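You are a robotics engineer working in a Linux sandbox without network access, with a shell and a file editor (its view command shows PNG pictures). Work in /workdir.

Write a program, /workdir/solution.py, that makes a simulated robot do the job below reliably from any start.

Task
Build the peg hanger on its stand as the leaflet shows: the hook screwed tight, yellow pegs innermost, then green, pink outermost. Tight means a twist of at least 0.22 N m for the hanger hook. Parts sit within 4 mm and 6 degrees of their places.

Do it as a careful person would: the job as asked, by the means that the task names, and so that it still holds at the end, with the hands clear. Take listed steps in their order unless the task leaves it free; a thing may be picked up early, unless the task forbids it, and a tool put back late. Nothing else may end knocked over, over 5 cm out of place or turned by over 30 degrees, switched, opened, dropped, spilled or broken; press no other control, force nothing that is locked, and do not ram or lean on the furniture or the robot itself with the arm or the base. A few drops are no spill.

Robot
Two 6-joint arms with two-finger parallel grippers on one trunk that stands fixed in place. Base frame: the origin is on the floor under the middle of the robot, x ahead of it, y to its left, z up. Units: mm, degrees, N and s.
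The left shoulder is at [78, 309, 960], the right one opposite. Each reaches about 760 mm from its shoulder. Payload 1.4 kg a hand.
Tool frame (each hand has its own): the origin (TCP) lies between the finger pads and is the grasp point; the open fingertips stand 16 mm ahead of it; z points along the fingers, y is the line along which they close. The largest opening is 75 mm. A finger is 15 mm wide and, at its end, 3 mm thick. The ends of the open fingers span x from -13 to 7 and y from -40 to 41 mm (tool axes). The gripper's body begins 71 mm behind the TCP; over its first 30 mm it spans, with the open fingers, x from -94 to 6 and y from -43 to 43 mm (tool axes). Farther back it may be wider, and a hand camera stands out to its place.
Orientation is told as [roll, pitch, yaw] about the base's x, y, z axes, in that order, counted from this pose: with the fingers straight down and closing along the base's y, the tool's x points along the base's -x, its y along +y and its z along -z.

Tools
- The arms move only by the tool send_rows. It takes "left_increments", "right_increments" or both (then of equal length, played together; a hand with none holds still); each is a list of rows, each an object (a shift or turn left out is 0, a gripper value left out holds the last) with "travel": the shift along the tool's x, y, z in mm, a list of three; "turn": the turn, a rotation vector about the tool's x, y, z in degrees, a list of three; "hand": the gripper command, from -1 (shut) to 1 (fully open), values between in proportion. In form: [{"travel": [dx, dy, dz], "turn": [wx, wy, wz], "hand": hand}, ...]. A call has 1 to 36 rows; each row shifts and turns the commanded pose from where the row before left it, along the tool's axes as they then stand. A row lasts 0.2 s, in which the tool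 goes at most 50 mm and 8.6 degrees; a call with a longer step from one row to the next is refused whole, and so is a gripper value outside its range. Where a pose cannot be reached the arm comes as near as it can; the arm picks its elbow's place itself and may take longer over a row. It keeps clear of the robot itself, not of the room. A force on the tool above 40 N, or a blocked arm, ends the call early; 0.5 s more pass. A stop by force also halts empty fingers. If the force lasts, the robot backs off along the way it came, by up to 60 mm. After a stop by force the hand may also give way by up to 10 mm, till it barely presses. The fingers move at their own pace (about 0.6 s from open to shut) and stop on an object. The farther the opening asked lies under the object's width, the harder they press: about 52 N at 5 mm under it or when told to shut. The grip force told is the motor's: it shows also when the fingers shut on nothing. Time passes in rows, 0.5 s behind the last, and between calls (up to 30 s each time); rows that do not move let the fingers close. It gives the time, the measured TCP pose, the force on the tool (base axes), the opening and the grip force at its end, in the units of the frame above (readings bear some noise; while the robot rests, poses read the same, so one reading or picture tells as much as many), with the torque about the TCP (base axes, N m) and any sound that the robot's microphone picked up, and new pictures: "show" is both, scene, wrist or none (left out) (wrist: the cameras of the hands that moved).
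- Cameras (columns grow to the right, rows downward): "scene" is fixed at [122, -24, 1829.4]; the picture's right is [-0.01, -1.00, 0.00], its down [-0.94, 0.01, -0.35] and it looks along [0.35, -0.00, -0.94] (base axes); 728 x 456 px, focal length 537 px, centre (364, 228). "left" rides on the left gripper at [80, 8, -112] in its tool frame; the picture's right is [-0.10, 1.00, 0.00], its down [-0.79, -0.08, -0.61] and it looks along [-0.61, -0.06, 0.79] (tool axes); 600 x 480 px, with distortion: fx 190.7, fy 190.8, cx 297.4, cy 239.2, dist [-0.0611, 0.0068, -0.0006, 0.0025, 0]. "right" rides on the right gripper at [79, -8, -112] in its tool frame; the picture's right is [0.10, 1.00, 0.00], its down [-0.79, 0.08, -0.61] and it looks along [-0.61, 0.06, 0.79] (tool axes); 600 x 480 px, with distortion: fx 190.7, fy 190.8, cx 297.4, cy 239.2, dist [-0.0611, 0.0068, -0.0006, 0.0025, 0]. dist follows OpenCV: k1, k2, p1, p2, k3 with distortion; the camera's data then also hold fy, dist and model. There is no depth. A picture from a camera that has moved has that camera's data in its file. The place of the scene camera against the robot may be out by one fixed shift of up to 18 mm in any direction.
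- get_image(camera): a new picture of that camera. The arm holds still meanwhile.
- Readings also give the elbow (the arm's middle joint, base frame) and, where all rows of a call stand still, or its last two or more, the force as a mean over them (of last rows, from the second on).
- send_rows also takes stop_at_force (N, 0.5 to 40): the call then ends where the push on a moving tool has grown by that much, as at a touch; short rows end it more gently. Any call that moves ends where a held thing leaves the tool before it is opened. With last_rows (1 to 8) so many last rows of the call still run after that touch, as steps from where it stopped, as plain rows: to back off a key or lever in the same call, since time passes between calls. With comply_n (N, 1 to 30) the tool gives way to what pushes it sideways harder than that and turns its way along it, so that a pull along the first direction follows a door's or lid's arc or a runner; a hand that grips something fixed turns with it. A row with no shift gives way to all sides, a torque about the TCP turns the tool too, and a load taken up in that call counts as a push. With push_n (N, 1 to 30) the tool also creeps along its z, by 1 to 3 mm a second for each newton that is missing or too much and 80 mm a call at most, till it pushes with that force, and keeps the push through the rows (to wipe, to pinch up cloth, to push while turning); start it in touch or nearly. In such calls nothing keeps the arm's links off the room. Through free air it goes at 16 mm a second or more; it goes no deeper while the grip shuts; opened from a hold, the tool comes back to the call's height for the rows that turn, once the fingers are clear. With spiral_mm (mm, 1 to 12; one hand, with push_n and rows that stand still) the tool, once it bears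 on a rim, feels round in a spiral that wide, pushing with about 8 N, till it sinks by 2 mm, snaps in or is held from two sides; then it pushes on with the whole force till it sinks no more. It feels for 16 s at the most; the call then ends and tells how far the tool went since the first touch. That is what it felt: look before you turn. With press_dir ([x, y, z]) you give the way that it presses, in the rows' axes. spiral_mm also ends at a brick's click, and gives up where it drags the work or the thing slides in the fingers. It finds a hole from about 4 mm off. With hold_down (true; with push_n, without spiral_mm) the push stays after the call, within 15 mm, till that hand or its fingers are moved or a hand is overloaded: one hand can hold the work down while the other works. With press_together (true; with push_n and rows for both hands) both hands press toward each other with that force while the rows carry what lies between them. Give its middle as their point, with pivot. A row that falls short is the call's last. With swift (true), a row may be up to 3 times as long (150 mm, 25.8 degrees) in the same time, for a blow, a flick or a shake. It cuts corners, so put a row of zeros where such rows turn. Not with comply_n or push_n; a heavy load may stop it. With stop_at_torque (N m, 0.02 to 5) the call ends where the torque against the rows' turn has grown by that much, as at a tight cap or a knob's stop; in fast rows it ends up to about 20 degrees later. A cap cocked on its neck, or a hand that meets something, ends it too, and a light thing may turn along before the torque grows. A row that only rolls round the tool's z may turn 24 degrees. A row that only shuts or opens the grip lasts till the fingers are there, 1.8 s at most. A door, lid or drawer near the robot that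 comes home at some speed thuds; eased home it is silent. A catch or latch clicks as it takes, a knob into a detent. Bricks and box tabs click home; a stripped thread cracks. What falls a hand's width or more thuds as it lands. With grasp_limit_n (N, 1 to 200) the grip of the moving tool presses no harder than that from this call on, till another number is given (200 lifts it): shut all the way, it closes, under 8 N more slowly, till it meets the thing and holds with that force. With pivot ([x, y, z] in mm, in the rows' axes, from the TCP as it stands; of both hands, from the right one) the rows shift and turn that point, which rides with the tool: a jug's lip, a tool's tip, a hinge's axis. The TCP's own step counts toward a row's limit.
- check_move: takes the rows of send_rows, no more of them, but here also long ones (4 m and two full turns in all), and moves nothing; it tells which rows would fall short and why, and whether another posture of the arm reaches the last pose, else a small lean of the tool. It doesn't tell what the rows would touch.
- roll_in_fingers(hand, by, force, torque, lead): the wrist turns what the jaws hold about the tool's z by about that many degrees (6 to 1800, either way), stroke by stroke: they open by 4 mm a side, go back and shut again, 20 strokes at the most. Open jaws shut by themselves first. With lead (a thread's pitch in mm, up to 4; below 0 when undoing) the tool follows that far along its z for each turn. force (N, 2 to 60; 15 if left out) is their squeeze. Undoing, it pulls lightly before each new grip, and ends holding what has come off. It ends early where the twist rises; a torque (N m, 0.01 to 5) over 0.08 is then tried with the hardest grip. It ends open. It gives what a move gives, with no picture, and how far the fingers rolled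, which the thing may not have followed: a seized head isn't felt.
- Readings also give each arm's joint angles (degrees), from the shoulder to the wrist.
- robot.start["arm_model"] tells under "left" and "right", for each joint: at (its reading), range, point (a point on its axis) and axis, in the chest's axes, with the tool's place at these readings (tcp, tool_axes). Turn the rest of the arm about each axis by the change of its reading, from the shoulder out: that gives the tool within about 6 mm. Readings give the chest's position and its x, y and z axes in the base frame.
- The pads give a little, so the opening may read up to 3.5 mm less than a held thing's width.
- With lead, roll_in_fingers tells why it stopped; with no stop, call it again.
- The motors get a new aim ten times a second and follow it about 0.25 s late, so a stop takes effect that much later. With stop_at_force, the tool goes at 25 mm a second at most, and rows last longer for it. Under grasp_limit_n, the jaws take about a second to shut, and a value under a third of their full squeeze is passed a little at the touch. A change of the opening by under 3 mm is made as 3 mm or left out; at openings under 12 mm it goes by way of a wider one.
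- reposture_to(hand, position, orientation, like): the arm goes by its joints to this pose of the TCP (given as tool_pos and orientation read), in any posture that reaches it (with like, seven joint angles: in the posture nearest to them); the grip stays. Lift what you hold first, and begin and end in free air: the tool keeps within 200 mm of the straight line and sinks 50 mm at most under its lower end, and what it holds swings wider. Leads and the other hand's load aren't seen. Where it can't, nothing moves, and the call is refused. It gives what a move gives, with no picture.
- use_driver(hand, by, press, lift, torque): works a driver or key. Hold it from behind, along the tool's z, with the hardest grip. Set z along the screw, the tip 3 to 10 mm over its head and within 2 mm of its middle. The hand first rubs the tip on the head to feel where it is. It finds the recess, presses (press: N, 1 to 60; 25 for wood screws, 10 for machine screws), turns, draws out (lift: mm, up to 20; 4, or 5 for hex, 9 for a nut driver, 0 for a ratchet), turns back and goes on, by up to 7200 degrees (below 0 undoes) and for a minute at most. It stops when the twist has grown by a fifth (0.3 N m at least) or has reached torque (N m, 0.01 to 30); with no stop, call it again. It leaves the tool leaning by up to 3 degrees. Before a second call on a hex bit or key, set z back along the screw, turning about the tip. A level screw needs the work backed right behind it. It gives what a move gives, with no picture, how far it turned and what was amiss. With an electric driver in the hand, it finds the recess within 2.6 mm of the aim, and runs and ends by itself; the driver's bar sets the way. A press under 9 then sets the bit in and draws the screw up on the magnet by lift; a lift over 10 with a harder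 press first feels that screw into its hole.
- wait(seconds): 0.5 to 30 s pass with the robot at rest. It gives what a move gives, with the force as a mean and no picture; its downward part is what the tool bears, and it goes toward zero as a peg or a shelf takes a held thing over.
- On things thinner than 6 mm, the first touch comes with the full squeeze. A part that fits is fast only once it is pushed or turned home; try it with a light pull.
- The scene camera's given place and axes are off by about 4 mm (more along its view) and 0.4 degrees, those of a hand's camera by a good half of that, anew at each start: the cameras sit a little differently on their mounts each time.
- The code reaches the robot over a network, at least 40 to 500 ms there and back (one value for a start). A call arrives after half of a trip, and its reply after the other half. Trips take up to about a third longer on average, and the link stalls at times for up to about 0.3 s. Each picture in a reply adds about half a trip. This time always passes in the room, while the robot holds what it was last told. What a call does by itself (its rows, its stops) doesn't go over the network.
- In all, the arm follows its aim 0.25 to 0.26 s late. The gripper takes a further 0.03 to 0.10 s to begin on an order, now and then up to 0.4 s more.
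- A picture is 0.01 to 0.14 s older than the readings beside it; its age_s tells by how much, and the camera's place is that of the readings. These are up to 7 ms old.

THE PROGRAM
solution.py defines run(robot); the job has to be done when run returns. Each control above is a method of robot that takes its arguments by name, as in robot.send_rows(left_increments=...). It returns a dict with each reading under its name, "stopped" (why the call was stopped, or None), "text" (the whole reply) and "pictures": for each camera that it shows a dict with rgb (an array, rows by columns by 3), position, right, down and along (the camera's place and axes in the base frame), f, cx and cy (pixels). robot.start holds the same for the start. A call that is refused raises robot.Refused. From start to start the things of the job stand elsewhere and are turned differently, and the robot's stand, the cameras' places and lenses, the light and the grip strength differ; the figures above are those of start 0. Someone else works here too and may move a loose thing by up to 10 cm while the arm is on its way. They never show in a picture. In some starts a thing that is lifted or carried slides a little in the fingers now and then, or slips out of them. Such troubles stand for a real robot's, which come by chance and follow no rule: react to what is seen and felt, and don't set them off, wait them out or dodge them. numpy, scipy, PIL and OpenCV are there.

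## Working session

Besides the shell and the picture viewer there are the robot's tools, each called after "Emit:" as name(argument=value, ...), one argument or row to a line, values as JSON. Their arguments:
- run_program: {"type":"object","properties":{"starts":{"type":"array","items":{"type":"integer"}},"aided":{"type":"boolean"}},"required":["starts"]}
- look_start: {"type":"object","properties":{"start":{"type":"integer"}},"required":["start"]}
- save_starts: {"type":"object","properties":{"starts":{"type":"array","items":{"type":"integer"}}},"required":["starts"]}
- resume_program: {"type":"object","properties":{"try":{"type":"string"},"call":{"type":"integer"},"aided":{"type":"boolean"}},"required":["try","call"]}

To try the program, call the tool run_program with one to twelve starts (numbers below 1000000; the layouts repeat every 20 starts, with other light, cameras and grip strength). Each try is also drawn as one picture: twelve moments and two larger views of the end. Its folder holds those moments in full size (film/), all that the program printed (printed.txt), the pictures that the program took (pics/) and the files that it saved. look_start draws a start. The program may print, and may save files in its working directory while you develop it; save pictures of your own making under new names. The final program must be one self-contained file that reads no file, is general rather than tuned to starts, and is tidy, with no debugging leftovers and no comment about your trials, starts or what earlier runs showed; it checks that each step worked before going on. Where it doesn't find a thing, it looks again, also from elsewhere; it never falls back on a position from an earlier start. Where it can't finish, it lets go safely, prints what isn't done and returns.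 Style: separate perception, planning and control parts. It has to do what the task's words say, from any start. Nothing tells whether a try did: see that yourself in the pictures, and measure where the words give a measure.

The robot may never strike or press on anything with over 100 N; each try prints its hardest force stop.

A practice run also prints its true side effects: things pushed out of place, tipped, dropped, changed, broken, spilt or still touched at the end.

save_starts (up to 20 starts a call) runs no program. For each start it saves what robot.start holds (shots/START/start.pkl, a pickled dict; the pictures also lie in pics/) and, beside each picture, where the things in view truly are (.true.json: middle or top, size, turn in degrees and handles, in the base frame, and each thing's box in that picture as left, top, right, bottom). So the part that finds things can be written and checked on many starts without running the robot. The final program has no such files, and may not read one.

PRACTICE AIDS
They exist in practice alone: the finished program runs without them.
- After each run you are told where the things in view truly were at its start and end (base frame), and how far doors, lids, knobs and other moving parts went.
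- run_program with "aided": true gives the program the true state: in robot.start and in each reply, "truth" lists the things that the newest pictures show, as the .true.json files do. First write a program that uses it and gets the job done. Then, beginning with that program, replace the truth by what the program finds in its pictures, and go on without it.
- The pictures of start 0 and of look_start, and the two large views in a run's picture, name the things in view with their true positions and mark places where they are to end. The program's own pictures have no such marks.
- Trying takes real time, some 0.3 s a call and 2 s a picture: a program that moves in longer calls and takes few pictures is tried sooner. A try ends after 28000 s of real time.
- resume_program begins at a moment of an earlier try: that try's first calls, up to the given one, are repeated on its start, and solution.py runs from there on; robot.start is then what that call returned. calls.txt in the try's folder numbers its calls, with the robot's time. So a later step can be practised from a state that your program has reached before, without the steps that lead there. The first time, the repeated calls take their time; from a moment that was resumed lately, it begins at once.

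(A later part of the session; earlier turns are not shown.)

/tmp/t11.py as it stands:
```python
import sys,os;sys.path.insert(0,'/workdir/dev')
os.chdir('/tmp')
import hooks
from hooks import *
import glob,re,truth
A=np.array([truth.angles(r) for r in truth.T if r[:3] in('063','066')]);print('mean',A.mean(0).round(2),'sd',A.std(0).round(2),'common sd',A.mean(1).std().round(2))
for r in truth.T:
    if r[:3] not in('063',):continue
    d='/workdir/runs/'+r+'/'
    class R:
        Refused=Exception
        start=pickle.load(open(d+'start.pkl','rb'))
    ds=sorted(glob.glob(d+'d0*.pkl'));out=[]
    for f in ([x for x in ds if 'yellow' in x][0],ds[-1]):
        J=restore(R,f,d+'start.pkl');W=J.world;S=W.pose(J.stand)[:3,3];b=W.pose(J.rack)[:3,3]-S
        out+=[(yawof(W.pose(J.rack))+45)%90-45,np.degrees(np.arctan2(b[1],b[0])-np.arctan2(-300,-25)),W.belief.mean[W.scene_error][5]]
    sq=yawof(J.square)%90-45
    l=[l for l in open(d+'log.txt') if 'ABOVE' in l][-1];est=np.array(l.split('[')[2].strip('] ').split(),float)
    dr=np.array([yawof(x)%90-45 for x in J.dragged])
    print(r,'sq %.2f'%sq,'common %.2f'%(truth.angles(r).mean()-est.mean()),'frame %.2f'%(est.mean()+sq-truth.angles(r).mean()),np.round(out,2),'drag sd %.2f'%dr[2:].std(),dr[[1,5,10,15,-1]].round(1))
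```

```bash
cd /workdir; sed -n 370,720p src/g_job.py; cat dev/truth.py | tail -30; python3 /tmp/t11.py
```

```text
            for x, y, z, heading, tilt in lookouts:
                self.go(hand, lookout(hand.limb, np.add(origin, (x, sign * y, z)), sign * heading, tilt), FULL_OPENING)
                yield hand

    def tour(self, lookouts):
        """Hand pictures from these places; known things are measured in them, or forgotten if they are not there."""
        world = self.world
        for hand in self.visits(lookouts):
            view = hand.view()
            for thing in sorted(world.known(self.rails), key=lambda thing: (thing is not self.stand, thing.part is PEG)):
                if thing.place is not None and norm(world.pose(thing)[:3, 3] - view.told[:3, 3]) < 480 + thing.part.body.radius:
                    if world.measure(view, thing, None if thing.seat in self.holes else KNOCK) is False:
                        if thing.loose and not thing.seat:
                            world.forget(thing)
            yield view

    def survey(self):
        world = self.world
        self.search(self.scene())
        for hand in self.hands.values():
            hand.sweep([PARKED])
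        self.search(self.scene())
        for view in self.tour(FIRST_LOOKOUTS):
            world.calibrate(view)
            self.search(view)
        self.find([self.stand, self.rack, self.hub, self.hook, *self.arms, *itertools.chain(*self.pegs.values())])
        self.study_stand(self.hands["left"])
        middle = np.mean([world.pose(arm)[:3, 3] for arm in self.arms], axis=0)
        world.put(self.rails, at(*middle[:2], TABLE, yaw_of(world.pose(self.arms[0]))), RESTING, world.locate(self.arms[0]))
        self.surveyed = True

    def study_stand(self, hand):
        for index, heading in enumerate((-20, -55)):
            self.go(hand, lookout(hand.limb, self.world.pose(self.stand)[:3, 3] + (TENON_TOP + 35) * Z, heading, 35), FULL_OPENING)
            view = hand.view()
            if not self.world.measure(view, self.stand, KNOCK):
                raise Setback("the stand is not where it seemed")
            if not index:
                self.world.square_up(view, self.stand)
            LOG("STAND", self.world.pose(self.stand)[:3, 3], yaw_of(self.world.pose(self.stand)))

    def inspect(self):
        """Looks at the hanger from all sides; a part that no picture shows in its place counts as lost."""
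        world, parts = self.world, self.hanger()
        looks = [self.look_at_hanger(hand, *parts) for hand in self.visits(HANGER_LOOKOUTS, world.pose(self.stand)[:3, 3])]
        for part in parts:
            verdicts = [seen[part] for seen in looks]
            LOG("INSPECT", part, verdicts)
            if part.part is PEG or not self.screwed:
                if False in verdicts and True not in verdicts:
                    self.lose(part, "is no longer in its place")
                if world.stack(part) == [part]:
                    world.judge(part)
        if self.tight:
            self.look_down(self.overview())
            LOG("ABOVE", np.array(list(self.askew().values())), np.array([yaw_of(world.pose(arm)) for arm in self.arms]).round())
        self.inspected = True

    def find(self, things):
        """Looks for those things whose place is unknown, from above and then with each hand."""
        if all(thing.place is not None for thing in things):
            return
        LOG("FIND", [str(thing) for thing in things if thing.place is None])
        for view in itertools.chain([self.overview()], self.tour(MORE_LOOKOUTS), self.tour(FIRST_LOOKOUTS)):
            self.search(view, fallen=True)
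            if all(thing.place is not None for thing in things):
                return
        raise Setback(f"the {next(thing for thing in things if thing.place is None)} is nowhere to be seen")

    def seek_anew(self, things):
        """Looks over the whole table again, and trusts nothing that was seen of those things that lie loose."""
        for thing in things:
            if not thing.seat:
                self.world.forget(thing)
        for view in itertools.chain([self.overview()], self.tour(FIRST_LOOKOUTS)):
            self.search(view, fallen=True)

    def look(self, hand, *things, passing=()):
        """Takes a hand's picture, seeks the stand and these things in it, and measures some others in passing."""
        self.latest, sought = hand.view(), (self.stand, *things)
        things = dict.fromkeys(thing for thing in (*sought, *passing) if thing and thing.place is not None)
        return {thing: self.world.measure(self.latest, thing, KNOCK if thing in sought else None) for thing in things}

    def look_at_hanger(self, hand, *things):
        """The same for the hanger, which sits loosely on the stand and may have rocked, as may its arms."""
        frame = [thing for thing in self.hanger() if thing.part in (HUB, ARM)]
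        for thing in frame:
            if thing is self.hub:
                self.world.jostle(thing, (0.1, 0.1, 0.1, 0.7, 0.7, 1))
            else:
                self.world.jostle(thing, (0.05, 0.05, 0.05, 0.1, 0.1, 0.4), TONGUE * X)
        if self.tight:
            self.world.align(self.hub, self.square, HUB_PLAY)
        seen = self.look(hand, *things, passing=frame[::-1])
        verdicts = [seen[thing] for thing in frame]
        self.absences = self.absences + 1 if self.screwed and False in verdicts and True not in verdicts else 0
        if self.absences:
            raise (Ruin if self.absences > 2 else Setback)("the hanger is not on its stand")
        return seen

    def look_down(self, view):
        """Measures the finished hanger in a picture from above, which alone tells well how its arms point."""
        world = self.world
        world.jostle(self.hub, (0.1, 0.1, 0.1, 0.5, 0.5, 2))
        for arm in self.arms:
            world.jostle(arm, (0.2, 0.2, 0, 0, 0, 1.7), TONGUE * X)
        for thing in (self.rack, *self.hanger()):
            if thing.part is PEG:
                world.jostle(thing, (1, 1, 0, 0, 0, 0))
                world.tie(thing, thing.seat, 1.2)
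            world.measure(view, thing)

    def look_at_seat(self, hand, seat, thing=None):
        """The same for a seat and the thing in it, or for a thing on the table."""
        if seat and seat not in self.holes:
            return self.look_at_hanger(hand, seat.base, thing)
        return self.look(hand, seat.base if seat else thing, passing=[thing] + self.nearby(thing) if thing else ())

    def lose(self, thing, why):
        """Forgets where a thing was, hunts the latest picture for it, and breaks off the step."""
        self.world.forget(thing)
        self.search(self.latest, fallen=True)
        raise Setback(f"the {thing} {why}")

    def nearby(self, thing, count=2):
        place = self.world.pose(thing)[:3, 3]
        others = [other for other in self.world.known(thing, self.leaflet, self.rails) if not other.holder]
        return sorted(others, key=lambda other: norm(self.world.pose(other)[:3, 3] - place))[:count]

    def hanger(self):
        """The parts that are on the stand, the hub first."""
        return self.world.stack(self.stand)[1:]

    # ---- Moving

    def go(self, hand, tool, opening=None):
        for other in self.hands.values():
            if other is not hand:
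                self.park(other)
        self.travel(hand, hand.limb.joints_for(tool), opening)

    def travel(self, hand, joints, opening=None):
        waypoints = self.planner.route(hand.limb, joints, opening)
        if waypoints is None:
            raise Setback("no clear way")
        hand.sweep(waypoints, opening)

    def park(self, hand):
        if np.abs(hand.target - PARKED).max() > 3:
            self.travel(hand, PARKED)

    @staticmethod
    def standoff(tool, thing):
        """Where an empty hand waits before it takes the thing at this pose, and after it lets go."""
        return shifted(tool, way_in(tool) * (1 if thing.part in (PEG, ARM) else 1.4))

    def retire(self, hand, thing):
        hand.refuge = hand.limb.joints_for(self.standoff(hand.tool(), thing))
        hand.withdraw()

    def pick(self, carry):
        hand, thing, seat = self.hands[carry.limb.side], carry.thing, carry.thing.seat
        place = self.take_hold(carry)
        if seat and thing.part is PEG:
            self.draw(hand, thing, place)
        hand.withdraw()
        if not carry.grasp.threaded:
            self.check_grip(hand, thing)

    def take_hold(self, carry):
        """Lines the fingers up on a thing by sight and shuts them; gives the pose that the thing had."""
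        world, hand, thing, grasp = self.world, self.hands[carry.limb.side], carry.thing, carry.grasp
        planned, seat = world.pinched(thing) @ grasp.tool, thing.seat
        away = way_out(seat.depth if seat else 0, planned)
        self.go(hand, self.standoff(planned, thing), self.planner.opening(thing, grasp))
        hand.refuge = hand.target
        for attempt in range(5):
            seen = self.look_at_seat(hand, seat, thing)[thing]
            if not attempt and (seen is False or not (seen or seat)):
                self.lose(thing, "is not where it was")
            goal = world.pinched(thing) @ grasp.tool
            if seat and thing.part is PEG:
                goal = pose(planned[:3, :3], goal[:3, 3])
            moved, miss = between(planned, goal), between(hand.tool(), goal)
            LOG("pick", miss, moved)
            if seen is False or norm(moved[:3]) > (14 if attempt else 8) or norm(moved[3:]) > 8:
                raise Setback(f"the {thing} has moved")
            if not attempt:
                hand.settle(shifted(goal, 5 * Z), 4, 4, tries=1)
            elif norm(miss[:2]) > 1.5 + 0.3 * attempt or abs(miss[2]) > 1 + 0.3 * attempt:
                hand.settle(goal, 1.8, 1.5)
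            else:
                break
        if not hand.grasp(grasp.width):
            self.lose(thing, "was missed by the fingers")
        self.fumbles = 0
        place, tool = world.pinched(thing), hand.tool()
        centred = shifted(place, tool[:3, 1] * (tool[:3, 1] @ (tool[:3, 3] - (place @ grasp.tool)[:3, 3])))
        world.put(thing, centred, spread(1.2, 2), world.locate(thing), hand.limb)
        hand.refuge = hand.limb.joints_for(shifted(tool, place[:3, 3] - centred[:3, 3] + away))
        return place

    def draw(self, hand, peg, home):
        """Eases a peg's handles up into its hole; off the middle, they catch under the rim."""
        def lacking(rise):
            return apply(home, (rise - PEG_HANDLES) * Z) - apply(self.world.pose(peg), -PEG_HANDLES * Z)

        for attempt in range(6):
            hand.glide(shifted(hand.tool(), lacking(12)), 3, calming=4)
            hand.correct()
            LOG("draw", attempt, lacking(12))
            hand.glide(shifted(hand.tool(), lacking(28)), 0.7, calming=3, wobble=1.2 + 0.6 * attempt)
            LOG("draw", attempt, lacking(28), hand.reply[hand.side + "_ft_force"])
            if lacking(23)[2] < 0:
                return
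        raise Setback(f"the {peg} does not come out")

    def check_grip(self, hand, thing, seat=None, shift=SLIP):
        self.look_at_seat(hand, seat)
        grip, seen = self.world.grip(thing), self.world.measure(self.latest, thing, shift)
        if hand.limb.opening < 3 or seen is False and shift is SLIP or norm(between(grip, self.world.grip(thing))[3:]) > SWING:
            raise Setback(f"the {thing} is not in the fingers as it should be")

    def place(self, carry):
        world, hand, thing, seat = self.world, self.hands[carry.limb.side], carry.thing, carry.goal.seat
        if seat:
            local = min(seat.poses, key=lambda local: norm(between(world.pose(seat.base) @ local, carry.goal.pose)))
            self.insert(hand, thing, seat, local)
            if seat.base in self.arms:
                self.centre(hand, thing, seat)
        else:
            self.set_down(hand, carry)
        self.let_go(carry, seat)

    def let_go(self, carry, seat):
        """Leaves a thing in its seat, the hook after a first turn, or on the table, and sees that it stays."""
        world, hand, thing = self.world, self.hands[carry.limb.side], carry.thing
        place, jacobian = world.locate(thing)
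        world.put(thing, place, spread(1.2, 2), (place, jacobian))
        thing.seat, self.inspected = seat, False
        if seat is self.stud:
            self.screwed, self.dragged = 0.0, []
            self.stroke(hand, carry.grasp)
        hand.relax()
        hand.fingers(self.planner.opening(thing, carry.grasp))
        if thing in self.hanger():
            world.jostle(self.hub, (0.3, 0.3, 0.2, 1.5, 1.5, 1))
        self.retire(hand, thing)
        if self.look_at_seat(hand, seat, thing)[thing] is False:
            self.lose(thing, "did not stay where it was put")
        LOG("PLACED", thing, between(carry.goal.pose, world.pose(thing)))
        if seat:
            world.judge(thing)

    def set_down(self, hand, carry):
        thing, goal = carry.thing, carry.goal.pose
        tool = goal @ inverse(self.world.grip(thing))
        self.go(hand, shifted(tool, 0.7 * way_out(0, tool)))
        hand.refuge = hand.target
        if not carry.grasp.threaded:
            self.check_grip(hand, thing)
        hand.glide(shifted(goal, -2 * Z) @ inverse(self.world.grip(thing)), 4, 1)

    def lay_aside(self, hand, thing):
        """Lets a held thing down on a free part of the table, where it has to be found anew.

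        Once it touches, the grip is eased, so that it turns between the pads until it lies.
        """
        tool, sinking = self.planner.resting_place(hand.limb, thing)
        above = shifted(tool, way_in(tool))
        if norm(between(hand.tool(), above)) > 50:
            self.go(hand, above)
        hand.refuge = hand.target
        hand.glide(tool)
        self.world.forget(thing)
        try:
            hand.glide(shifted(tool, -sinking * Z), 3, calming=4, grasp_limit_n=2)
        finally:
            hand.fingers(FULL_OPENING, grasp_limit_n=200)
        hand.withdraw()

    def insert(self, hand, thing, seat, local):
        """Lines a held thing up over its seat by sight, and works it in with a light touch."""
        world, peg = self.world, thing.part is PEG

        def home():
            return world.pose(seat.base) @ local

        def tool_for(place, rise, probe=np.zeros(6)):
            return place @ nudge(at(*seat.tip + rise * Z), probe) @ at(*-seat.tip) @ inverse(world.grip(thing))

        def tip_miss():
            return apply(inverse(home()) @ world.pose(thing), seat.tip) - seat.tip

        def astray():
            """Whether the thing has slid off the seat's mouth."""
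            at_mouth = seat.tip + max(0, seat.depth - tip_miss()[2]) * Z
            return norm((apply(inverse(home()) @ world.pose(thing), at_mouth) - seat.tip)[:2]) > (BESIDE_RING if peg else seat.doubt + 0.8)

        def hover(slack):
            for attempt in range(4):
                hand.settle(tool_for(home(), seat.depth + 8), slack, 3.5, apply(home(), seat.tip + (seat.depth + 8) * Z), 2)
                self.check_grip(hand, thing, seat)
                LOG("hover", tip_miss(), between(home(), world.pose(thing))[3:])
                if norm(tip_miss()[:2]) < slack + 0.3 * attempt:
                    break
            return home()

        def sink(aim, rise, stride, probes):
            """Goes down until the tip is no higher than this; where it is held up, goes on with the next probe.

            A ring gives way to a peg, so a peg keeps to its first aim.
            """
            for stall, probe in enumerate(probes):
                before = np.inf
                while tip_miss()[2] < before - 2:
                    before = tip_miss()[2]
                    tool = tool_for(aim if peg else home(), max(rise, before - stride), probe)
                    hand.glide(tool, stride / 6, (not peg) + stall / 2, 5)
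                    self.check_grip(hand, thing, seat, PIVOT)
                    LOG("sink", stall, tip_miss(), between(home(), world.pose(thing))[3:], between(aim, home()))
                    if astray():
                        return False
                    if tip_miss()[2] < rise + (4 if peg else 2.5):
                        return True
            return False

        bearings = rot(np.outer(137 * np.arange(10), Z)) @ X
        spiral = [np.r_[0.6 * np.sqrt(n) * bearing, 0, 0, (0, 0, 2, -2)[n % 4] * (1 + n // 4)] for n, bearing in enumerate(bearings)]
        rocking = (np.r_[tip_miss()[:2], 0, 2.2 * bearing] for bearing in bearings)
        self.go(hand, tool_for(home(), seat.depth + 18))
        hand.refuge = hand.target
        self.check_grip(hand, thing, seat)
        for first in range(0, len(spiral), 2):
            aim = hover({PEG: 2.2, HOOK: 1}.get(thing.part, 1.5))
            if sink(aim, max(seat.depth - (9 if peg else 6), 0), 20 if peg else 16, spiral[first:first + 2]):
                if sink(aim, 0, 14 + seat.depth / 3.5, spiral[:6 if peg else 1]) or not peg and sink(aim, 0, 5, rocking):
                    return
                break
        raise Setback(f"the {thing} does not go in")


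def run(robot):
    Job(robot).build()


def DUMP(*arguments):
    pass
'060_start232':[(459,-77),(611,-76),(458,76),(612,76),(640,-105),(430,105),(641,105)],
'060_start239':[(459,77),(611,-76),(457,-75),(613,76),(429,-102),(640,-104),(642,103)],
'061_start48213':[(460,-77),(458,75),(614,-74),(611,76),(428,103),(643,-101),(640,105)],
'061_start702354':[(461,-78),(457,75),(616,-72),(610,78),(434,-107),(428,103),(638,106)]}
def angles(run):
    d=np.array(T[run],float)-(535,0);a=np.degrees(np.arctan2(d[:,1],d[:,0]));w=np.linalg.norm(d,axis=1)**2
    return np.array([np.average(((a-c+180)%360-180)[m],weights=w[m]) for c in (45,135,-135,-45) for m in [np.abs((a-c+180)%360-180)<20]])
T.update({'063_start247':[(458,-76),(612,-76),(459,76),(611,77),(430,-105),(430,104),(639,105)],
'063_start702354':[(457,74),(613,-76),(460,-77),(610,77),(432,-106),(641,-104),(639,106)],
'063_start48213':[(458,-75),(611,-77),(459,75),(612,76),(639,-105),(430,103),(640,105)],
'063_start212':[(612,-75),(458,75),(458,-76),(611,77),(642,-103),(429,103),(639,105)],
'063_start216':[(458,76),(459,-76),(611,-76),(612,75),(640,-105),(430,104),(641,103)],
'063_start230':[(458,-76),(458,77),(610,-76),(612,77),(429,105),(640,-105),(640,105)],
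'063_start233':[(459,-77),(458,75),(612,-77),(611,77),(640,-105),(429,103),(640,105)],
'063_start234':[(457,-75),(611,-77),(459,76),(611,76),(430,105),(640,-105),(641,104)],
'063_start235':[(458,-74),(459,77),(611,-76),(613,76),(430,105),(639,-105),(641,105)],
'063_start236':[(458,77),(459,-76),(612,-76),(611,77),(429,105),(431,-104),(639,105)],
'063_start237':[(458,75),(612,-76),(460,-77),(612,77),(431,-105),(642,-103),(640,106)],
'063_start238':[(456,75),(459,-77),(611,-76),(610,78),(427,103),(638,-105),(638,107)]})
T.update({'066_start240':[(458,76),(457,-76),(611,-76),(611,76),(429,-103),(639,-104),(640,104)],
'066_start241':[(459,-76),(458,76),(611,-77),(611,77),(639,-104),(430,-105),(640,105)],
'066_start242':[(458,-77),(459,77),(612,-75),(612,75),(429,104),(641,-104),(641,104)],
'066_start251':[(458,77),(612,-77),(458,-76),(612,77),(430,-104),(639,-105),(640,105)],
'066_start252':[(612,-75),(458,-77),(457,76),(611,77),(642,-102),(430,-105),(639,106)],
'066_start253':[(456,74),(611,-76),(460,-78),(611,76),(432,-107),(427,102),(639,106)],
'066_start254':[(459,-76),(458,75),(612,-76),(612,76),(428,102),(640,-105),(639,105)],
'066_start255':[(458,-75),(459,76),(610,-78),(613,76),(431,104),(639,-107),(642,103)],
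'066_start256':[(458,76),(459,-76),(611,-77),(612,76),(430,104),(639,-105),(641,105)],
'066_start257':[(610,-77),(459,76),(458,-76),(612,76),(429,-104),(638,-105),(641,104)],
'066_start258':[(459,-76),(612,-76),(458,77),(611,77),(429,105),(640,-105),(639,105)]})
mean [ 0.    0.5  -0.14  0.08] sd [0.47 0.51 0.55 0.49] common sd 0.41
063_start247 sq -0.16 common 0.48 frame -0.65 [-0.26 -0.19 -0.13 -0.5  -0.52 -0.57] drag sd 0.29 [-2.  -2.5 -1.9 -2.1 -1.7]
063_start702354 sq 0.15 common 0.66 frame -0.51 [-0.29 -0.25 -0.03 -0.39 -0.42 -0.29] drag sd 0.35 [-2.4 -1.7 -1.6 -2.4 -1.1]
063_start48213 sq -0.15 common -0.25 frame 0.10 [-0.12 -0.1  -0.04  0.19  0.18  0.13] drag sd 0.19 [-0.9 -2.  -2.4 -2.2 -2.1]
063_start212 sq -0.08 common 0.09 frame -0.18 [-0.09 -0.04  0.04 -0.28 -0.32 -0.21] drag sd 0.22 [-2.2 -1.9 -1.9 -2.2 -1.2]
063_start216 sq 0.15 common 0.01 frame 0.14 [-0.2  -0.12 -0.1   0.09 -0.01  0.04] drag sd 0.21 [-2.6 -2.  -2.  -1.6 -1.7]
063_start230 sq -0.40 common 0.01 frame -0.41 [-0.21 -0.11 -0.08 -0.45 -0.45 -0.41] drag sd 0.27 [-2.5 -2.5 -1.9 -2.2 -2.5]
063_start233 sq -0.03 common 0.43 frame -0.46 [-0.08 -0.08 -0.15 -0.44 -0.42 -0.64] drag sd 0.16 [-2.5 -1.9 -1.9 -1.7 -1.9]
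063_start234 sq -0.25 common -0.33 frame 0.07 [-0.22 -0.11 -0.11  0.09  0.07  0.03] drag sd 0.33 [-2.2 -1.9 -2.5 -2.2 -2.2]
063_start235 sq -0.31 common -0.35 frame 0.04 [-0.12 -0.11 -0.07 -0.04 -0.05 -0.06] drag sd 0.51 [-2.6 -2.2 -0.1 -2.3 -1.9]
063_start236 sq -0.31 common 0.42 frame -0.73 [-0.13 -0.05  0.17 -0.49 -0.53 -0.27] drag sd 0.21 [-2.5 -2.4 -2.  -2.3 -2.2]
063_start237 sq -0.09 common 0.55 frame -0.63 [-0.14 -0.09 -0.2  -0.54 -0.59 -0.7 ] drag sd 0.31 [-2.3 -2.3 -1.9 -2.1 -1.7]
063_start238 sq 0.46 common 0.38 frame 0.09 [-0.19 -0.1   0.29  0.03  0.05  0.43] drag sd 0.39 [-2.3 -1.8 -0.8 -1.3 -0.4]
```

```bash
cd /workdir; cat src/b_parts.py; cat dev/ed.py; sed -n 30,70p dev/hooks.py; cat dev/rp.py | head -50
```

```text
# ======================================================================================
# Shapes of the things and of the robot
# ======================================================================================

TABLE = 740.0
TABLE_AREA = np.array([[320.0, -560.0], [900.0, 560.0]])
POST_TOP, TENON_TOP = 85.5, 98.4
HUB_TOP, STUD_TOP = 27.7, 51.5
SOCKET = 17.5
ARM_THICK, TONGUE, TONGUE_END = 9.6, -70.5, -29.2
RINGS = (-20.0, 20.0, 60.0)
RAIL_TOP, RACK_TOP = 26.8, 90.0
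PEG_HEAD, PEG_HANDLES, PEG_LENGTH = 13.2, 39.5, 92.0
HOOK_EYE, HOOK_HOME, THREAD_PITCH = 52.5, HUB_TOP + ARM_THICK, 2.5
RACK_HOLES = [(x, y) for x in (-50, 0, 50) for y in (-69, -23, 23, 69)]
PEG_COLOURS = ("yellow", "green", "pink")


@dataclass(eq=False)
class Part:
    """A kind of thing: its shape, over how many degrees its heading may differ when it stands right,
    how it may rest (the right way first), the other poses in which it looks much the same, and those
    in which only a small piece of it lies elsewhere."""
    name: str
    body: Body
    headings: float
    rests: list = field(default_factory=lambda: [np.eye(4)])
    lookalikes: list = ()
    twins: list = ()

    def stances(self, rest, step):
        """The ways in which it may be turned while it rests so."""
        span = self.headings if rest[2, :3] @ self.rests[0][2, :3] > 0.95 else 360
        return [at(yaw=yaw) @ rest for yaw in np.arange(-span / 2, span / 2, step)]


def lying(body, *downs):
    """The poses in which a body lies on the table with about these of its directions downward."""
    planes = ConvexHull(body.corners).equations
    centre = body.core.mean(0)
    feet = centre - (planes[:, :3] @ centre + planes[:, 3])[:, None] * planes[:, :3]
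    stable = planes[(feet @ planes[:, :3].T + planes[:, 3]).max(1) < 0.3]
    faces = [stable[(stable[:, :3] @ down).argmax()] for down in downs]
    return [pose(Rotation.align_vectors(-Z, face[:3])[0].as_matrix(), -face[3] * Z) for face in faces]


TENON = Part("tenon", Body([box(both(7.85), both(7.85), (POST_TOP - 0.5, TENON_TOP))], 1.5).sample(), 90)


def stand_part():
    return Part("stand", Body([Cylinder(49.6, 0, 11.2), Cylinder(16.2, 11, POST_TOP), *TENON.body.solids]).sample(), 90)


def hub_part():
    sockets = [box((SOCKET - 4.15, SOCKET + 4.15), both(6.25), (4, HUB_TOP + 1), at(yaw=yaw))
               for yaw in range(0, 360, 90)]
    body = Body([box(both(26), both(26), (0, HUB_TOP), holes=sockets), Cylinder(4.7, HUB_TOP - 1, STUD_TOP)]).sample()
    return Part("hub", body, 90, lying(body, -Z, X, X + 1.2 * Z))


def arm_part():
    flat = (-ARM_THICK, 0)
    rings = [Cylinder(14.9, *flat, at(x), [Cylinder(9.25, -ARM_THICK - 0.1, 0.1, at(x))]) for x in RINGS]
    necks = [box((x + 11, x + 29), both(6.95), flat) for x in RINGS[:2]]
    bar = box((-75, RINGS[0] - 10), both(9.85), flat)
    tongue = box((TONGUE - 3.9, TONGUE + 3.9), both(5.9), (TONGUE_END, -1))
    body = Body(rings + necks + [bar, tongue]).sample()
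    rests = lying(body, -Z, Y, -Y, Y - 0.45 * Z, -Y - 0.45 * Z, Z, -X)
    return Part("arm", body, 360, rests, [at(yaw=180), at(2 * RINGS[1], yaw=180)], [pose(rot(180 * X), -ARM_THICK * Z)])


def hook_part():
    upright = pose(rot(90 * X), (0, 0, HOOK_EYE))
    mouth = Solid([(x, y, z + HOOK_EYE) for x, z in ((0, 0), (-40, -8), (-40, -40), (0, -40)) for y in both(3.85)])
    eye = Cylinder(22, *both(3.75), upright, [Cylinder(15, *both(3.85), upright), mouth])
    body = Body([Cylinder(26, 0, 4.8), Cylinder(14.2, 4, 20), Cylinder(4.3, 19, 33), eye]).sample()
    return Part("hook", body, 360, lying(body, -Z, Y + 0.3 * Z, 0.3 * Z - Y, X, -X), [at(yaw=180)])


def peg_part():
    profile = ((7.3, -PEG_HANDLES), (5.4, -PEG_HANDLES), (2.2, -62), (-0.1, -66), (-0.1, -68), (5.5, -68))
    handles = [Solid([(x, side * y, z) for x in both(4) for y, z in profile]) for side in (-1, 1)]
    jaws = Solid([(x, y, z) for x in both(4) for half, z in ((5.5, -67.9), (5.5, -80), (2.8, -PEG_LENGTH)) for y in both(half)])
    knob = [Cylinder(11.1, -PEG_HEAD, 0), Cylinder(8.9, -21, -PEG_HEAD + 1), cone((8.8, -20.9), (1.9, -28))]
    body = Body([*knob, Cylinder(1.9, -52, -22), *handles, jaws]).sample()
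    return Part("peg", body, 360, lying(body, X, X + Y, Y, Y - X))


def rack_part():
    legs = [box(both(75), (95.4, 104.6), (0, RACK_TOP), at(yaw=yaw)) for yaw in (0, 180)]
    return Part("rack", Body([box(both(75), both(104.6), (RACK_TOP - 8, RACK_TOP))] + legs, 4).sample(), 180)


def rails_part():
    rails = [box((x - 4.8, x + 4.8), both(100), (0, RAIL_TOP)) for x in (-46, 40)]
    ties = [box((-46, 40), (y - 4, y + 4), (0, 8)) for y in both(96)]
    return Part("rails", Body(rails + ties).sample(), 360)


def leaflet_part():
    return Part("leaflet", Body([box((0, 298), both(210.5), (-2, 0))], 5).sample(), 100, [pose(rot(-56.5 * Y), (0, 0, 3))])


STAND, HUB, ARM, HOOK, PEG = stand_part(), hub_part(), arm_part(), hook_part(), peg_part()
RACK, RAILS, LEAFLET = rack_part(), rails_part(), leaflet_part()

FINGER_TIP = ((6, 16, 3), (-7, 16, 3), (-17, 4, 5), (-35, -18, 9), (5.5, -18, 10), (5.5, 0, 7))
FINGER_ROOT = ((-35, -18, 9), (5.5, -18, 10), (5.5, -62, 25), (-55, -33, 10), (-55, -62, 25))
FINGER_HEEL = ((-55, -33, 10), (-95, -47, 6), (-95, -62, 12), (-55, -62, 25))
# The lines that bound a fingertip as its own hand's camera sees it.
FINGER_OUTLINE = np.array([[(-8.4, 0.7, 16), (-18.8, 0.7, 4)], [(-18.8, 0.7, 4), (-32.6, 0.7, -18)], [(6, 2.4, 16), (5.5, 5.8, 0)]])


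def finger(side):
    """One finger with its pad in the plane y = 0; each corner is x, z and the thickness there."""
    return Body([Solid([(x, side * y, z) for x, z, thick in piece for y in (0, thick)])
                 for piece in (FINGER_TIP, FINGER_ROOT, FINGER_HEEL)])


# Where the pads bear on what they hold.
PADS = at(z=10)
FINGERS = {side: finger(side) for side in (-1, 1)}
PALM = Body([box((-94, 6), both(43), (-101, -66)), Cylinder(32, -205, -100, at(-44))])
CAMERA_POD = Body([box((74, 102), both(21), (-136, -106)), box((-20, 80), both(12), (-130, -112))])
UPPER_ARM = Body([Cylinder(48, -30, 300)])
WRIST = Body([Cylinder(48, -45, 85)])
TRUNK = Body([box((-100, 150), both(460), (835, 897)), *(Cylinder(60, 890, 1030, at(60, y)) for y in both(305))])


def gripper(opening):
    """The bodies of a gripper, each with its pose in the tool frame."""
    return [(body, at(y=side * opening / 2)) for side, body in FINGERS.items()] + [(PALM, at()), (CAMERA_POD, at())]


def links(points):
    """The bodies of an arm's links, given the points on its joints' axes."""
    return [(body, facing(points[i + 1] - points[i], points[i])) for i, body in ((1, UPPER_ARM), (2, UPPER_ARM), (3, WRIST))]
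def sub(f,a,b):
    f='/workdir/src/'+[x for x in __import__('os').listdir('/workdir/src') if x.startswith(f)][0]
    s=open(f).read();assert s.count(a)==1,(f,a,s.count(a));open(f,'w').write(s.replace(a,b))
def between_(f,a,b,new):
    f='/workdir/src/'+[x for x in __import__('os').listdir('/workdir/src') if x.startswith(f)][0]
    s=open(f).read();assert s.count(a)==1,(f,a,s.count(a));i=s.index(a);j=s.index(b,i+1) if b else len(s);open(f,'w').write(s[:i]+new+s[j:])
    CALLS[1]=reply['time']
    extra=[l for l in reply['text'].splitlines() if not l.startswith(KNOWN)]
    if extra and not all(l.startswith(('Done','Moved','done')) for l in extra):
        if extra!=note.last:log('TEXT',hand.side,extra,*([reply[hand.side+k] for k in('_ft_force','_torque','_tool_pos')]+[hand.tool()[:3,3]] if reply['stopped'] else []))
        note.last=extra
note.last=None
def seats():return [J.tenon,J.stud]+J.holes+J.sockets+sum(J.rings.values(),[])
def dump(name):
    W=J.world;S=seats();name=f'd{J.robot.calls:04d}_{name}'
    pickle.dump(dict(flags={k:getattr(J,k) for k in('surveyed','inspected','tight','screwed','square','dragged')},tables=W.table_colours,mean=W.belief.mean,cov=W.belief.covariance,things=[(t.place,t.holder and t.holder.side,t.seat and S.index(t.seat),t.home) for t in W.things],hands={k:(h.aim,h.target,h.misses,h.limb.joints,h.limb.opening,h.refuge) for k,h in J.hands.items()}),open(name+'.pkl','wb'));log('DUMP',name,'call',J.robot.calls,'real',round(time.time()-T0),'cpu',round(time.process_time()))
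lib.LOG=log;lib.TRACE=trace;lib.NOTE=note;lib.DUMP=dump
class Counted:
    def __init__(s,robot,start):s.robot,s.start,s.calls,s.Refused=robot,start,0,robot.Refused
    def __getattr__(s,k):
        s.calls+=1;return getattr(s.robot,k)
def job(robot):
    global J
    pickle.dump(dict(robot.start),open('start.pkl','wb'))
    J=Job(Counted(robot,robot.start));return J
def restore(robot,path,start):
    global J
    J=Job(Counted(robot,pickle.load(open(start,'rb'))));W=J.world;d=pickle.load(open(path,'rb'));S=seats()
    W.belief.mean,W.belief.covariance=d['mean'],d['cov'];W.table_colours=d.get('tables',{})
    for t,(p,h,s,*o) in zip(W.things,d['things']):t.place,t.holder,t.seat,t.home=p,h and W.limbs[h],None if s is None else S[s],(o or [True])[0]
    J.__dict__.update(d.get('flags',{}))
    for k,h in J.hands.items():h.aim,h.target,h.misses,h.limb.joints,h.limb.opening,h.refuge=d['hands'][k];h.reply=robot.start
    return J
"""replays the survey of a built run from its pictures: rp.py run start"""
import sys,os,glob,json;sys.path.insert(0,'/workdir/dev')
os.chdir('/tmp')
import hooks
from hooks import *
from PIL import Image
def picture(f):
    d=json.load(open(f[:-4]+'.json'));d['rgb']=np.array(Image.open(f).convert('RGB'));return d
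def replay(run,start):
    fs=sorted(glob.glob(f'/workdir/runs/{run}_start{start}/pics/*.png'),key=lambda f:int(f.split('/')[-1].split('_')[0]))[3:]
    class R:
        Refused=Exception
        def get_image(camera):
            f=fs.pop(0);assert camera in f,(camera,f);return dict(pictures={camera:picture(f)})
    R.start=pickle.load(open(f'/workdir/shots/{start}/start.pkl','rb'))
    J=job(R);J.go=lambda *a:None;J.travel=lambda *a:None
    for h in J.hands.values():h.sweep=lambda *a,h=h:h.limb.note(PARKED)
    return J,fs
```

```bash
cd /workdir; grep -H "TRUE UP\|ABOVE" runs/063_*/log.txt | cut -c1-170; sed -n 1,175p src/e_planning.py
```

```text
runs/063_start212/log.txt:[2130] ABOVE [ 0.16  0.52 -1.45 -0.89] [  45.  135.  -46. -136.]
runs/063_start212/log.txt:[2130] TRUE UP [ 0.16  0.52 -1.45 -0.89] 2
runs/063_start212/log.txt:[2244] ABOVE [ 0.43  0.83  0.44 -0.37] [  45.  135.  -44. -136.]
runs/063_start216/log.txt:[2317] ABOVE [ 0.92 -1.35 -0.76 -0.11] [ 136.  -46.   44. -135.]
runs/063_start216/log.txt:[2317] TRUE UP [ 0.92 -1.35 -0.76 -0.11] 0
runs/063_start216/log.txt:[2468] ABOVE [ 1.2  -0.89 -0.09  0.43] [ 136.  -45.   45. -134.]
runs/063_start216/log.txt:[2468] TRUE UP [ 1.2  -0.89 -0.09  0.43] 1
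runs/063_start216/log.txt:[2582] ABOVE [ 0.57 -0.28 -0.61 -0.2 ] [ 135.  -44.   44. -135.]
runs/063_start230/log.txt:[2152] ABOVE [ 0.42 -0.04 -0.69 -0.06] [ 135.   44.  -46. -135.]
runs/063_start233/log.txt:[2079] ABOVE [ 0.4  -0.6  -0.09  0.98] [  45.  -46. -135.  136.]
runs/063_start233/log.txt:[2079] TRUE UP [ 0.4  -0.6  -0.09  0.98] 3
runs/063_start233/log.txt:[2198] ABOVE [ 0.15 -0.72 -0.27  0.43] [  45.  -46. -135.  135.]
runs/063_start234/log.txt:[2257] ABOVE [-0.16 -0.36 -1.4  -0.06] [  44.  -46. -136.  135.]
runs/063_start234/log.txt:[2257] TRUE UP [-0.16 -0.36 -1.4  -0.06] None
runs/063_start234/log.txt:[2346] ABOVE [ 0.16  0.13 -0.72  0.13] [  45.  -45. -136.  135.]
runs/063_start235/log.txt:[2282] ABOVE [-0.09 -0.92 -1.68 -1.44] [ 134.   44.  -47. -137.]
runs/063_start235/log.txt:[2282] TRUE UP [-0.09 -0.92 -1.68 -1.44] 0
runs/063_start235/log.txt:[2411] ABOVE [ 0.75  0.04 -0.66 -0.6 ] [ 135.   45.  -46. -136.]
runs/063_start236/log.txt:[2194] ABOVE [-1.81  1.62  1.16  0.21] [ -47.  136.   46. -135.]
runs/063_start236/log.txt:[2194] TRUE UP [-1.81  1.62  1.16  0.21] 0
runs/063_start236/log.txt:[2300] ABOVE [-0.43  0.23 -0.29 -1.13] [ -45.  135.   44. -137.]
runs/063_start236/log.txt:[2300] TRUE UP [-0.43  0.23 -0.29 -1.13] None
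runs/063_start236/log.txt:[2407] ABOVE [0.51 1.7  0.92 0.23] [ -44.  136.   46. -135.]
runs/063_start236/log.txt:[2407] TRUE UP [0.51 1.7  0.92 0.23] 1
runs/063_start236/log.txt:[2512] ABOVE [-1.46 -0.49 -1.05 -2.1 ] [ -46.  134.   44. -137.]
runs/063_start236/log.txt:[2512] TRUE UP [-1.46 -0.49 -1.05 -2.1 ] 3
runs/063_start236/log.txt:[2647] ABOVE [-0.64  0.75 -0.21 -0.72] [ -46.  135.   44. -136.]
runs/063_start237/log.txt:[2042] ABOVE [ 0.33  0.   -0.51  0.21] [ 135.   45. -135.  -45.]
runs/063_start238/log.txt:[2499] ABOVE [-0.69  0.83  0.51  0.36] [ -46.  136. -134.   46.]
runs/063_start247/log.txt:[2651] ABOVE [ 0.62 -1.21  0.11 -0.22] [ 135.  -46.   45. -135.]
runs/063_start247/log.txt:[2651] TRUE UP [ 0.62 -1.21  0.11 -0.22] 1
runs/063_start247/log.txt:[2776] ABOVE [ 0.03 -0.53 -0.22 -0.48] [ 135.  -45.   45. -135.]
runs/063_start48213/log.txt:[2374] ABOVE [ 0.18 -0.86 -0.92  0.76] [  45.  -46. -136.  136.]
runs/063_start48213/log.txt:[2374] TRUE UP [ 0.18 -0.86 -0.92  0.76] 3
runs/063_start48213/log.txt:[2527] ABOVE [ 0.37 -0.29 -0.59  0.95] [  45.  -46. -136.  136.]
runs/063_start48213/log.txt:[2527] TRUE UP [ 0.37 -0.29 -0.59  0.95] 3
runs/063_start48213/log.txt:[2686] ABOVE [ 0.46 -0.26 -0.69  0.77] [  45.  -45. -136.  136.]
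runs/063_start702354/log.txt:[2087] ABOVE [ 0.48 -0.02 -0.25  0.69] [  45. -135.  -45.  136.]


# ======================================================================================
# Planning
# ======================================================================================

FULL_OPENING = 75.0
JOINT_MARGIN = 3.5


@dataclass(eq=False)
class Grasp:
    """The tool's pose in a part's frame, the part's width there, and how good a hold that is.

    The plain grasps are a thinner set for searches over many places.  In a threaded one a finger passes through the part,
    which tips as the pads shut and rights itself when it is let go; it is carried as if it had not.
    """
    tool: np.ndarray
    width: float
    worth: float
    plain: bool = False
    threaded: bool = False

    @property
    def opening(self):
        return min(FULL_OPENING, self.width + (20 if self.width > 30 else 13))


def pinches(point, width, worth, bites, yaws, plain=True, tilts=range(-180, 180, 5)):
    """Grasps that close on a point across the part's z; a bite is how far the tips reach past it."""
    return [Grasp(at(*point, yaw + half) @ pose(rot((180 - tilt) * Y)) @ at(1 + 0.15 * (bite - 4), 0, bite - 16),
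                  width, worth + 0.06 * bite, plain and tilt % 10 in (0, 4) and bite == bites[0])
            for yaw, half, tilt, bite in itertools.product(yaws, (0, 180), tilts, bites)]


def dipped(grasp, depth):
    """The grasp moved along the part's z until the fingertips reach so far below its origin."""
    tips = apply(grasp.tool, np.array([(x, 0, z) for x, z, _ in FINGER_TIP[:2]]))
    return Grasp(shifted(grasp.tool, (-depth - tips[:, 2].min()) * Z), grasp.width, grasp.worth, grasp.plain)


def eye_grasps(tilts):
    """Grasps across the hook's eye and on its faces."""
    return pinches((0, 0, HOOK_EYE), 44, 1, (12,), [90], tilts=tilts) + pinches((0, 0, HOOK_EYE - 2), 7.5, 1, (16,), [0], tilts=tilts)


def threaded_grasps():
    """Grasps with one finger through the hook's eye and the other over it: the hand reaches farthest on its side."""
    return [Grasp(at(0, 0, HOOK_EYE + 17, yaw + skew) @ pose(rot((-90 - dip) * X) @ rot(roll * Z)) @ at(2.5, 0, -11),
                  10, -2 - abs(skew) / 30, True, True)
            for yaw, skew, dip, roll in itertools.product((0, 180), (-15, 0, 15), (10, 17), (0, 180))]


def part_grasps():
    hub = [grasp for yaw in (0, 90) for x in (-14, 0, 14)
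           for grasp in pinches(rot(yaw * Z) @ (x, 0, 18), 52, 1 - abs(x) / 30, (10,), [yaw], x == 0)]
    hub += pinches((0, 0, STUD_TOP - 9), 9.4, -1, (8,), range(0, 180, 30))
    hub += pinches((0, 0, STUD_TOP - 4), 9.4, -1.5, (4, 7), range(0, 180, 10), tilts=range(54, 72, 2))
    arm = [grasp for x in (-64, -57, -50, -43) for grasp in pinches((x, 0, -4), 19.7, 1, (7, 4, 11), [0], x == -57)]
    arm += pinches((RINGS[0], 0, -4), 29.8, 0.2, (7, 9), [0])
    arm += pinches((RINGS[0], 0, -4), 29.8, -0.1, (7, 9), (-20, -10, 10, 20), tilts=range(-40, 41, 5))
    hook = eye_grasps(range(-60, 61, 5)) + pinches((0, 0, HOOK_EYE), 44, 0, (3,), [90], tilts=range(-110, 111, 5))
    hook += [grasp for x in both(18) for grasp in pinches((x, 0, HOOK_EYE + 4), 7.5, -1, (6,), [0], tilts=(60, 64))]
    hook += [grasp for skew in (-30, -15, 15, 30) for grasp in
             pinches((0, 0, HOOK_EYE + 2), 45.3 - abs(skew) / 12, -1 - abs(skew) / 20, (4 + abs(skew) / 3,), [90 + skew], tilts=(60, 64))]
    peg = [dipped(grasp, depth) for yaw in range(0, 180, 15) for depth in (8, 7)
           for grasp in pinches((0, 0, 0), 22.2, depth / 4 - 1, (5,), [yaw], yaw % 30 == 0 and depth == 8, range(-110, 111, 5))]
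    return {HUB: hub, ARM: arm, HOOK: hook + threaded_grasps(), PEG: peg}


def round_spans(z, width):
    return [(z * Z, rot(yaw * Z) @ X, width) for yaw in range(0, 180, 15)]


GRASPS, TURNING_GRASPS = part_grasps(), eye_grasps([50])
# Where the fingers can close on a part however it lies: a point, the direction across and the width there.
SPANS = {HUB: [(14 * Z, across, 52) for across in (X, Y)],
         ARM: [((x, 0, -4.6), Y, 19.7 if x < RINGS[0] else 29.8) for x in (-52, *RINGS)]
         + [((x, 0, -4.6), Z, ARM_THICK) for x in (-45, 0, 40)],
         HOOK: round_spans(2.4, 52) + [(HOOK_EYE * Z, X, 44), (HOOK_EYE * Z, Y, 7.5)],
         PEG: round_spans(-1, 22.2) + round_spans(-6, 22.2) + [(-74 * Z, X, 8), (-74 * Z, Y, 11)]}


def scoops(part, place):
    """Grasps from above for a part that lies anyhow, with the fingertips just clear of what it lies on."""
    floor = max(TABLE, apply(place, part.body.corners)[:, 2].min())
    for (point, across, width), side, tilt in itertools.product(SPANS[part], (-1, 1), range(-48, 49, 12)):
        y = side * place[:3, :3] @ across
        if abs(y[2]) < 0.3:
            z = rot(tilt * y) @ unit(y[2] * y - Z)
            tool = pose(np.c_[np.cross(y, z), y, z], apply(place, np.array(point))) @ at(1, 0, -9)
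            lift = max(0, floor + 2.5 - TABLE - headroom(tool, width + 20))
            if lift < 7:
                yield Grasp(inverse(place) @ shifted(tool, lift * Z), width, -lift / 10 - 2 * abs(y[2]))


def corners_of(bodies):
    return np.vstack([apply(place, body.corners) for body, place in bodies])


class Obstacles:
    """The table and everything on it, as a cloud of points."""

    def __init__(self, world, bodies=()):
        things = [thing for thing in world.known() if not thing.holder]
        clouds = [apply(world.pose(thing), thing.part.body.cloud) for thing in things]
        clouds += [apply(place, body.corners) for body, place in bodies]
        self.owners = np.repeat([id(thing) for thing in things] + [0] * len(bodies), [len(cloud) for cloud in clouds])
        self.cloud = np.vstack(clouds)
        self.tree = cKDTree(self.cloud)
        self.slabs = [(thing.part.body, inverse(world.pose(thing))) for thing in things if thing.part in (RACK, LEAFLET)]

    def clearance(self, bodies, horizon=25.0, but=None):
        corners = corners_of(bodies)
        least = min(horizon, corners[:, 2].min() - TABLE, *(body.distance(apply(back, corners)).min() for body, back in self.slabs))
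        for body, place in bodies:
            near = np.array(self.tree.query_ball_point(apply(place, body.centre), body.radius + max(least, 0)), int)
            near = near[self.owners[near] != id(but)]
            if len(near):
                least = min(least, body.distance(apply(inverse(place), self.cloud[near])).min())
        return least

    def elbow_room(self, tool, opening, depth, but, least):
        """A score for the space round the gripper there and on its ways in and out."""
        shifts = [0 * Z, 0.6 * way_in(tool)] + [share * way_out(depth, tool) for share in (0.5, 1)]
        bodies = [hand_at(shifted(tool, shift), opening) for shift in shifts]
        fingers = self.clearance([body for hand in bodies for body in hand[:2]], 5, but)
        if fingers < least:
            return -np.inf
        rest = self.clearance([body for hand in bodies for body in hand[2:]], 15, but)
        return -np.inf if rest < 5 else (fingers - 5) / 3 + (rest - 15) / 15


def hand_at(tool, opening):
    return [(body, tool @ place) for body, place in gripper(opening)]


@functools.cache
def fits(part, grasp):
    """Whether the fingers can shut on the part there, even if a little off, without meeting it elsewhere first."""
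    cloud = apply(inverse(grasp.tool), part.body.cloud)
    cloud = np.vstack([cloud + (x, 0, -1.5) for x in both(2.5)])
    gaps = [body.distance(apply(inverse(place), cloud)).min() for body, place in gripper(grasp.width + 2)]
    return (grasp.threaded or min(gaps[:2]) > 0) and min(gaps[2:]) > 3


def way_in(tools):
    """The shift to where an empty hand waits before a grasp and after it: along the pads, upward and toward the wrist."""
    across = tools[..., :3, 1]
    return 40 * unit(Z - across * across[..., 2:] - tools[..., :3, 2])


def way_out(depths, tools):
    """The shift that lifts a part straight out of a seat so deep, or off the table."""
    depths, back = np.asarray(depths, float)[..., None], 1.2 * way_in(tools)
    return np.where(depths > 0, (depths + 18) * Z, back + np.maximum(30 - back[..., 2:], 0) * Z)


def ease(limb, tools, depths):
    """A score for working at these tool poses: lower where work has failed before, minus infinity where the arm cannot."""
    scores, tilt = np.full(tools.shape[:-2], -np.inf, np.float32), np.arccos(np.clip(-tools[..., 2, 2], -1, 1)) / RAD
    usable = (tilt < 85) | (np.abs(tools[..., 2, 1]) > 0.95)
    low, high = tools[usable], tools[usable]
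    high[:, :3, 3] += way_out(np.broadcast_to(depths, usable.shape)[usable], low)
    joints = np.array([limb.rough_joints(low), limb.rough_joints(high)])
    room = limb.linkage.room(joints).min(0) - JOINT_MARGIN
    stretch = np.maximum(Linkage.STRAIGHT_ELBOW + 12 - joints[..., 2].min(0), 0)
    comfort = np.minimum(room, 20) / 25 - np.maximum(tilt[usable] - 35, 0) / 40 - stretch / 5
    comfort -= 0.3 * sum(np.abs(joints[0] - snag).max(-1) < 8 for snag in limb.snags)
    scores[usable] = np.where(room > 0, comfort, -np.inf)
    return scores


def headroom(tools, opening=0.0):
    """How far the gripper stays above the table at these poses."""
```

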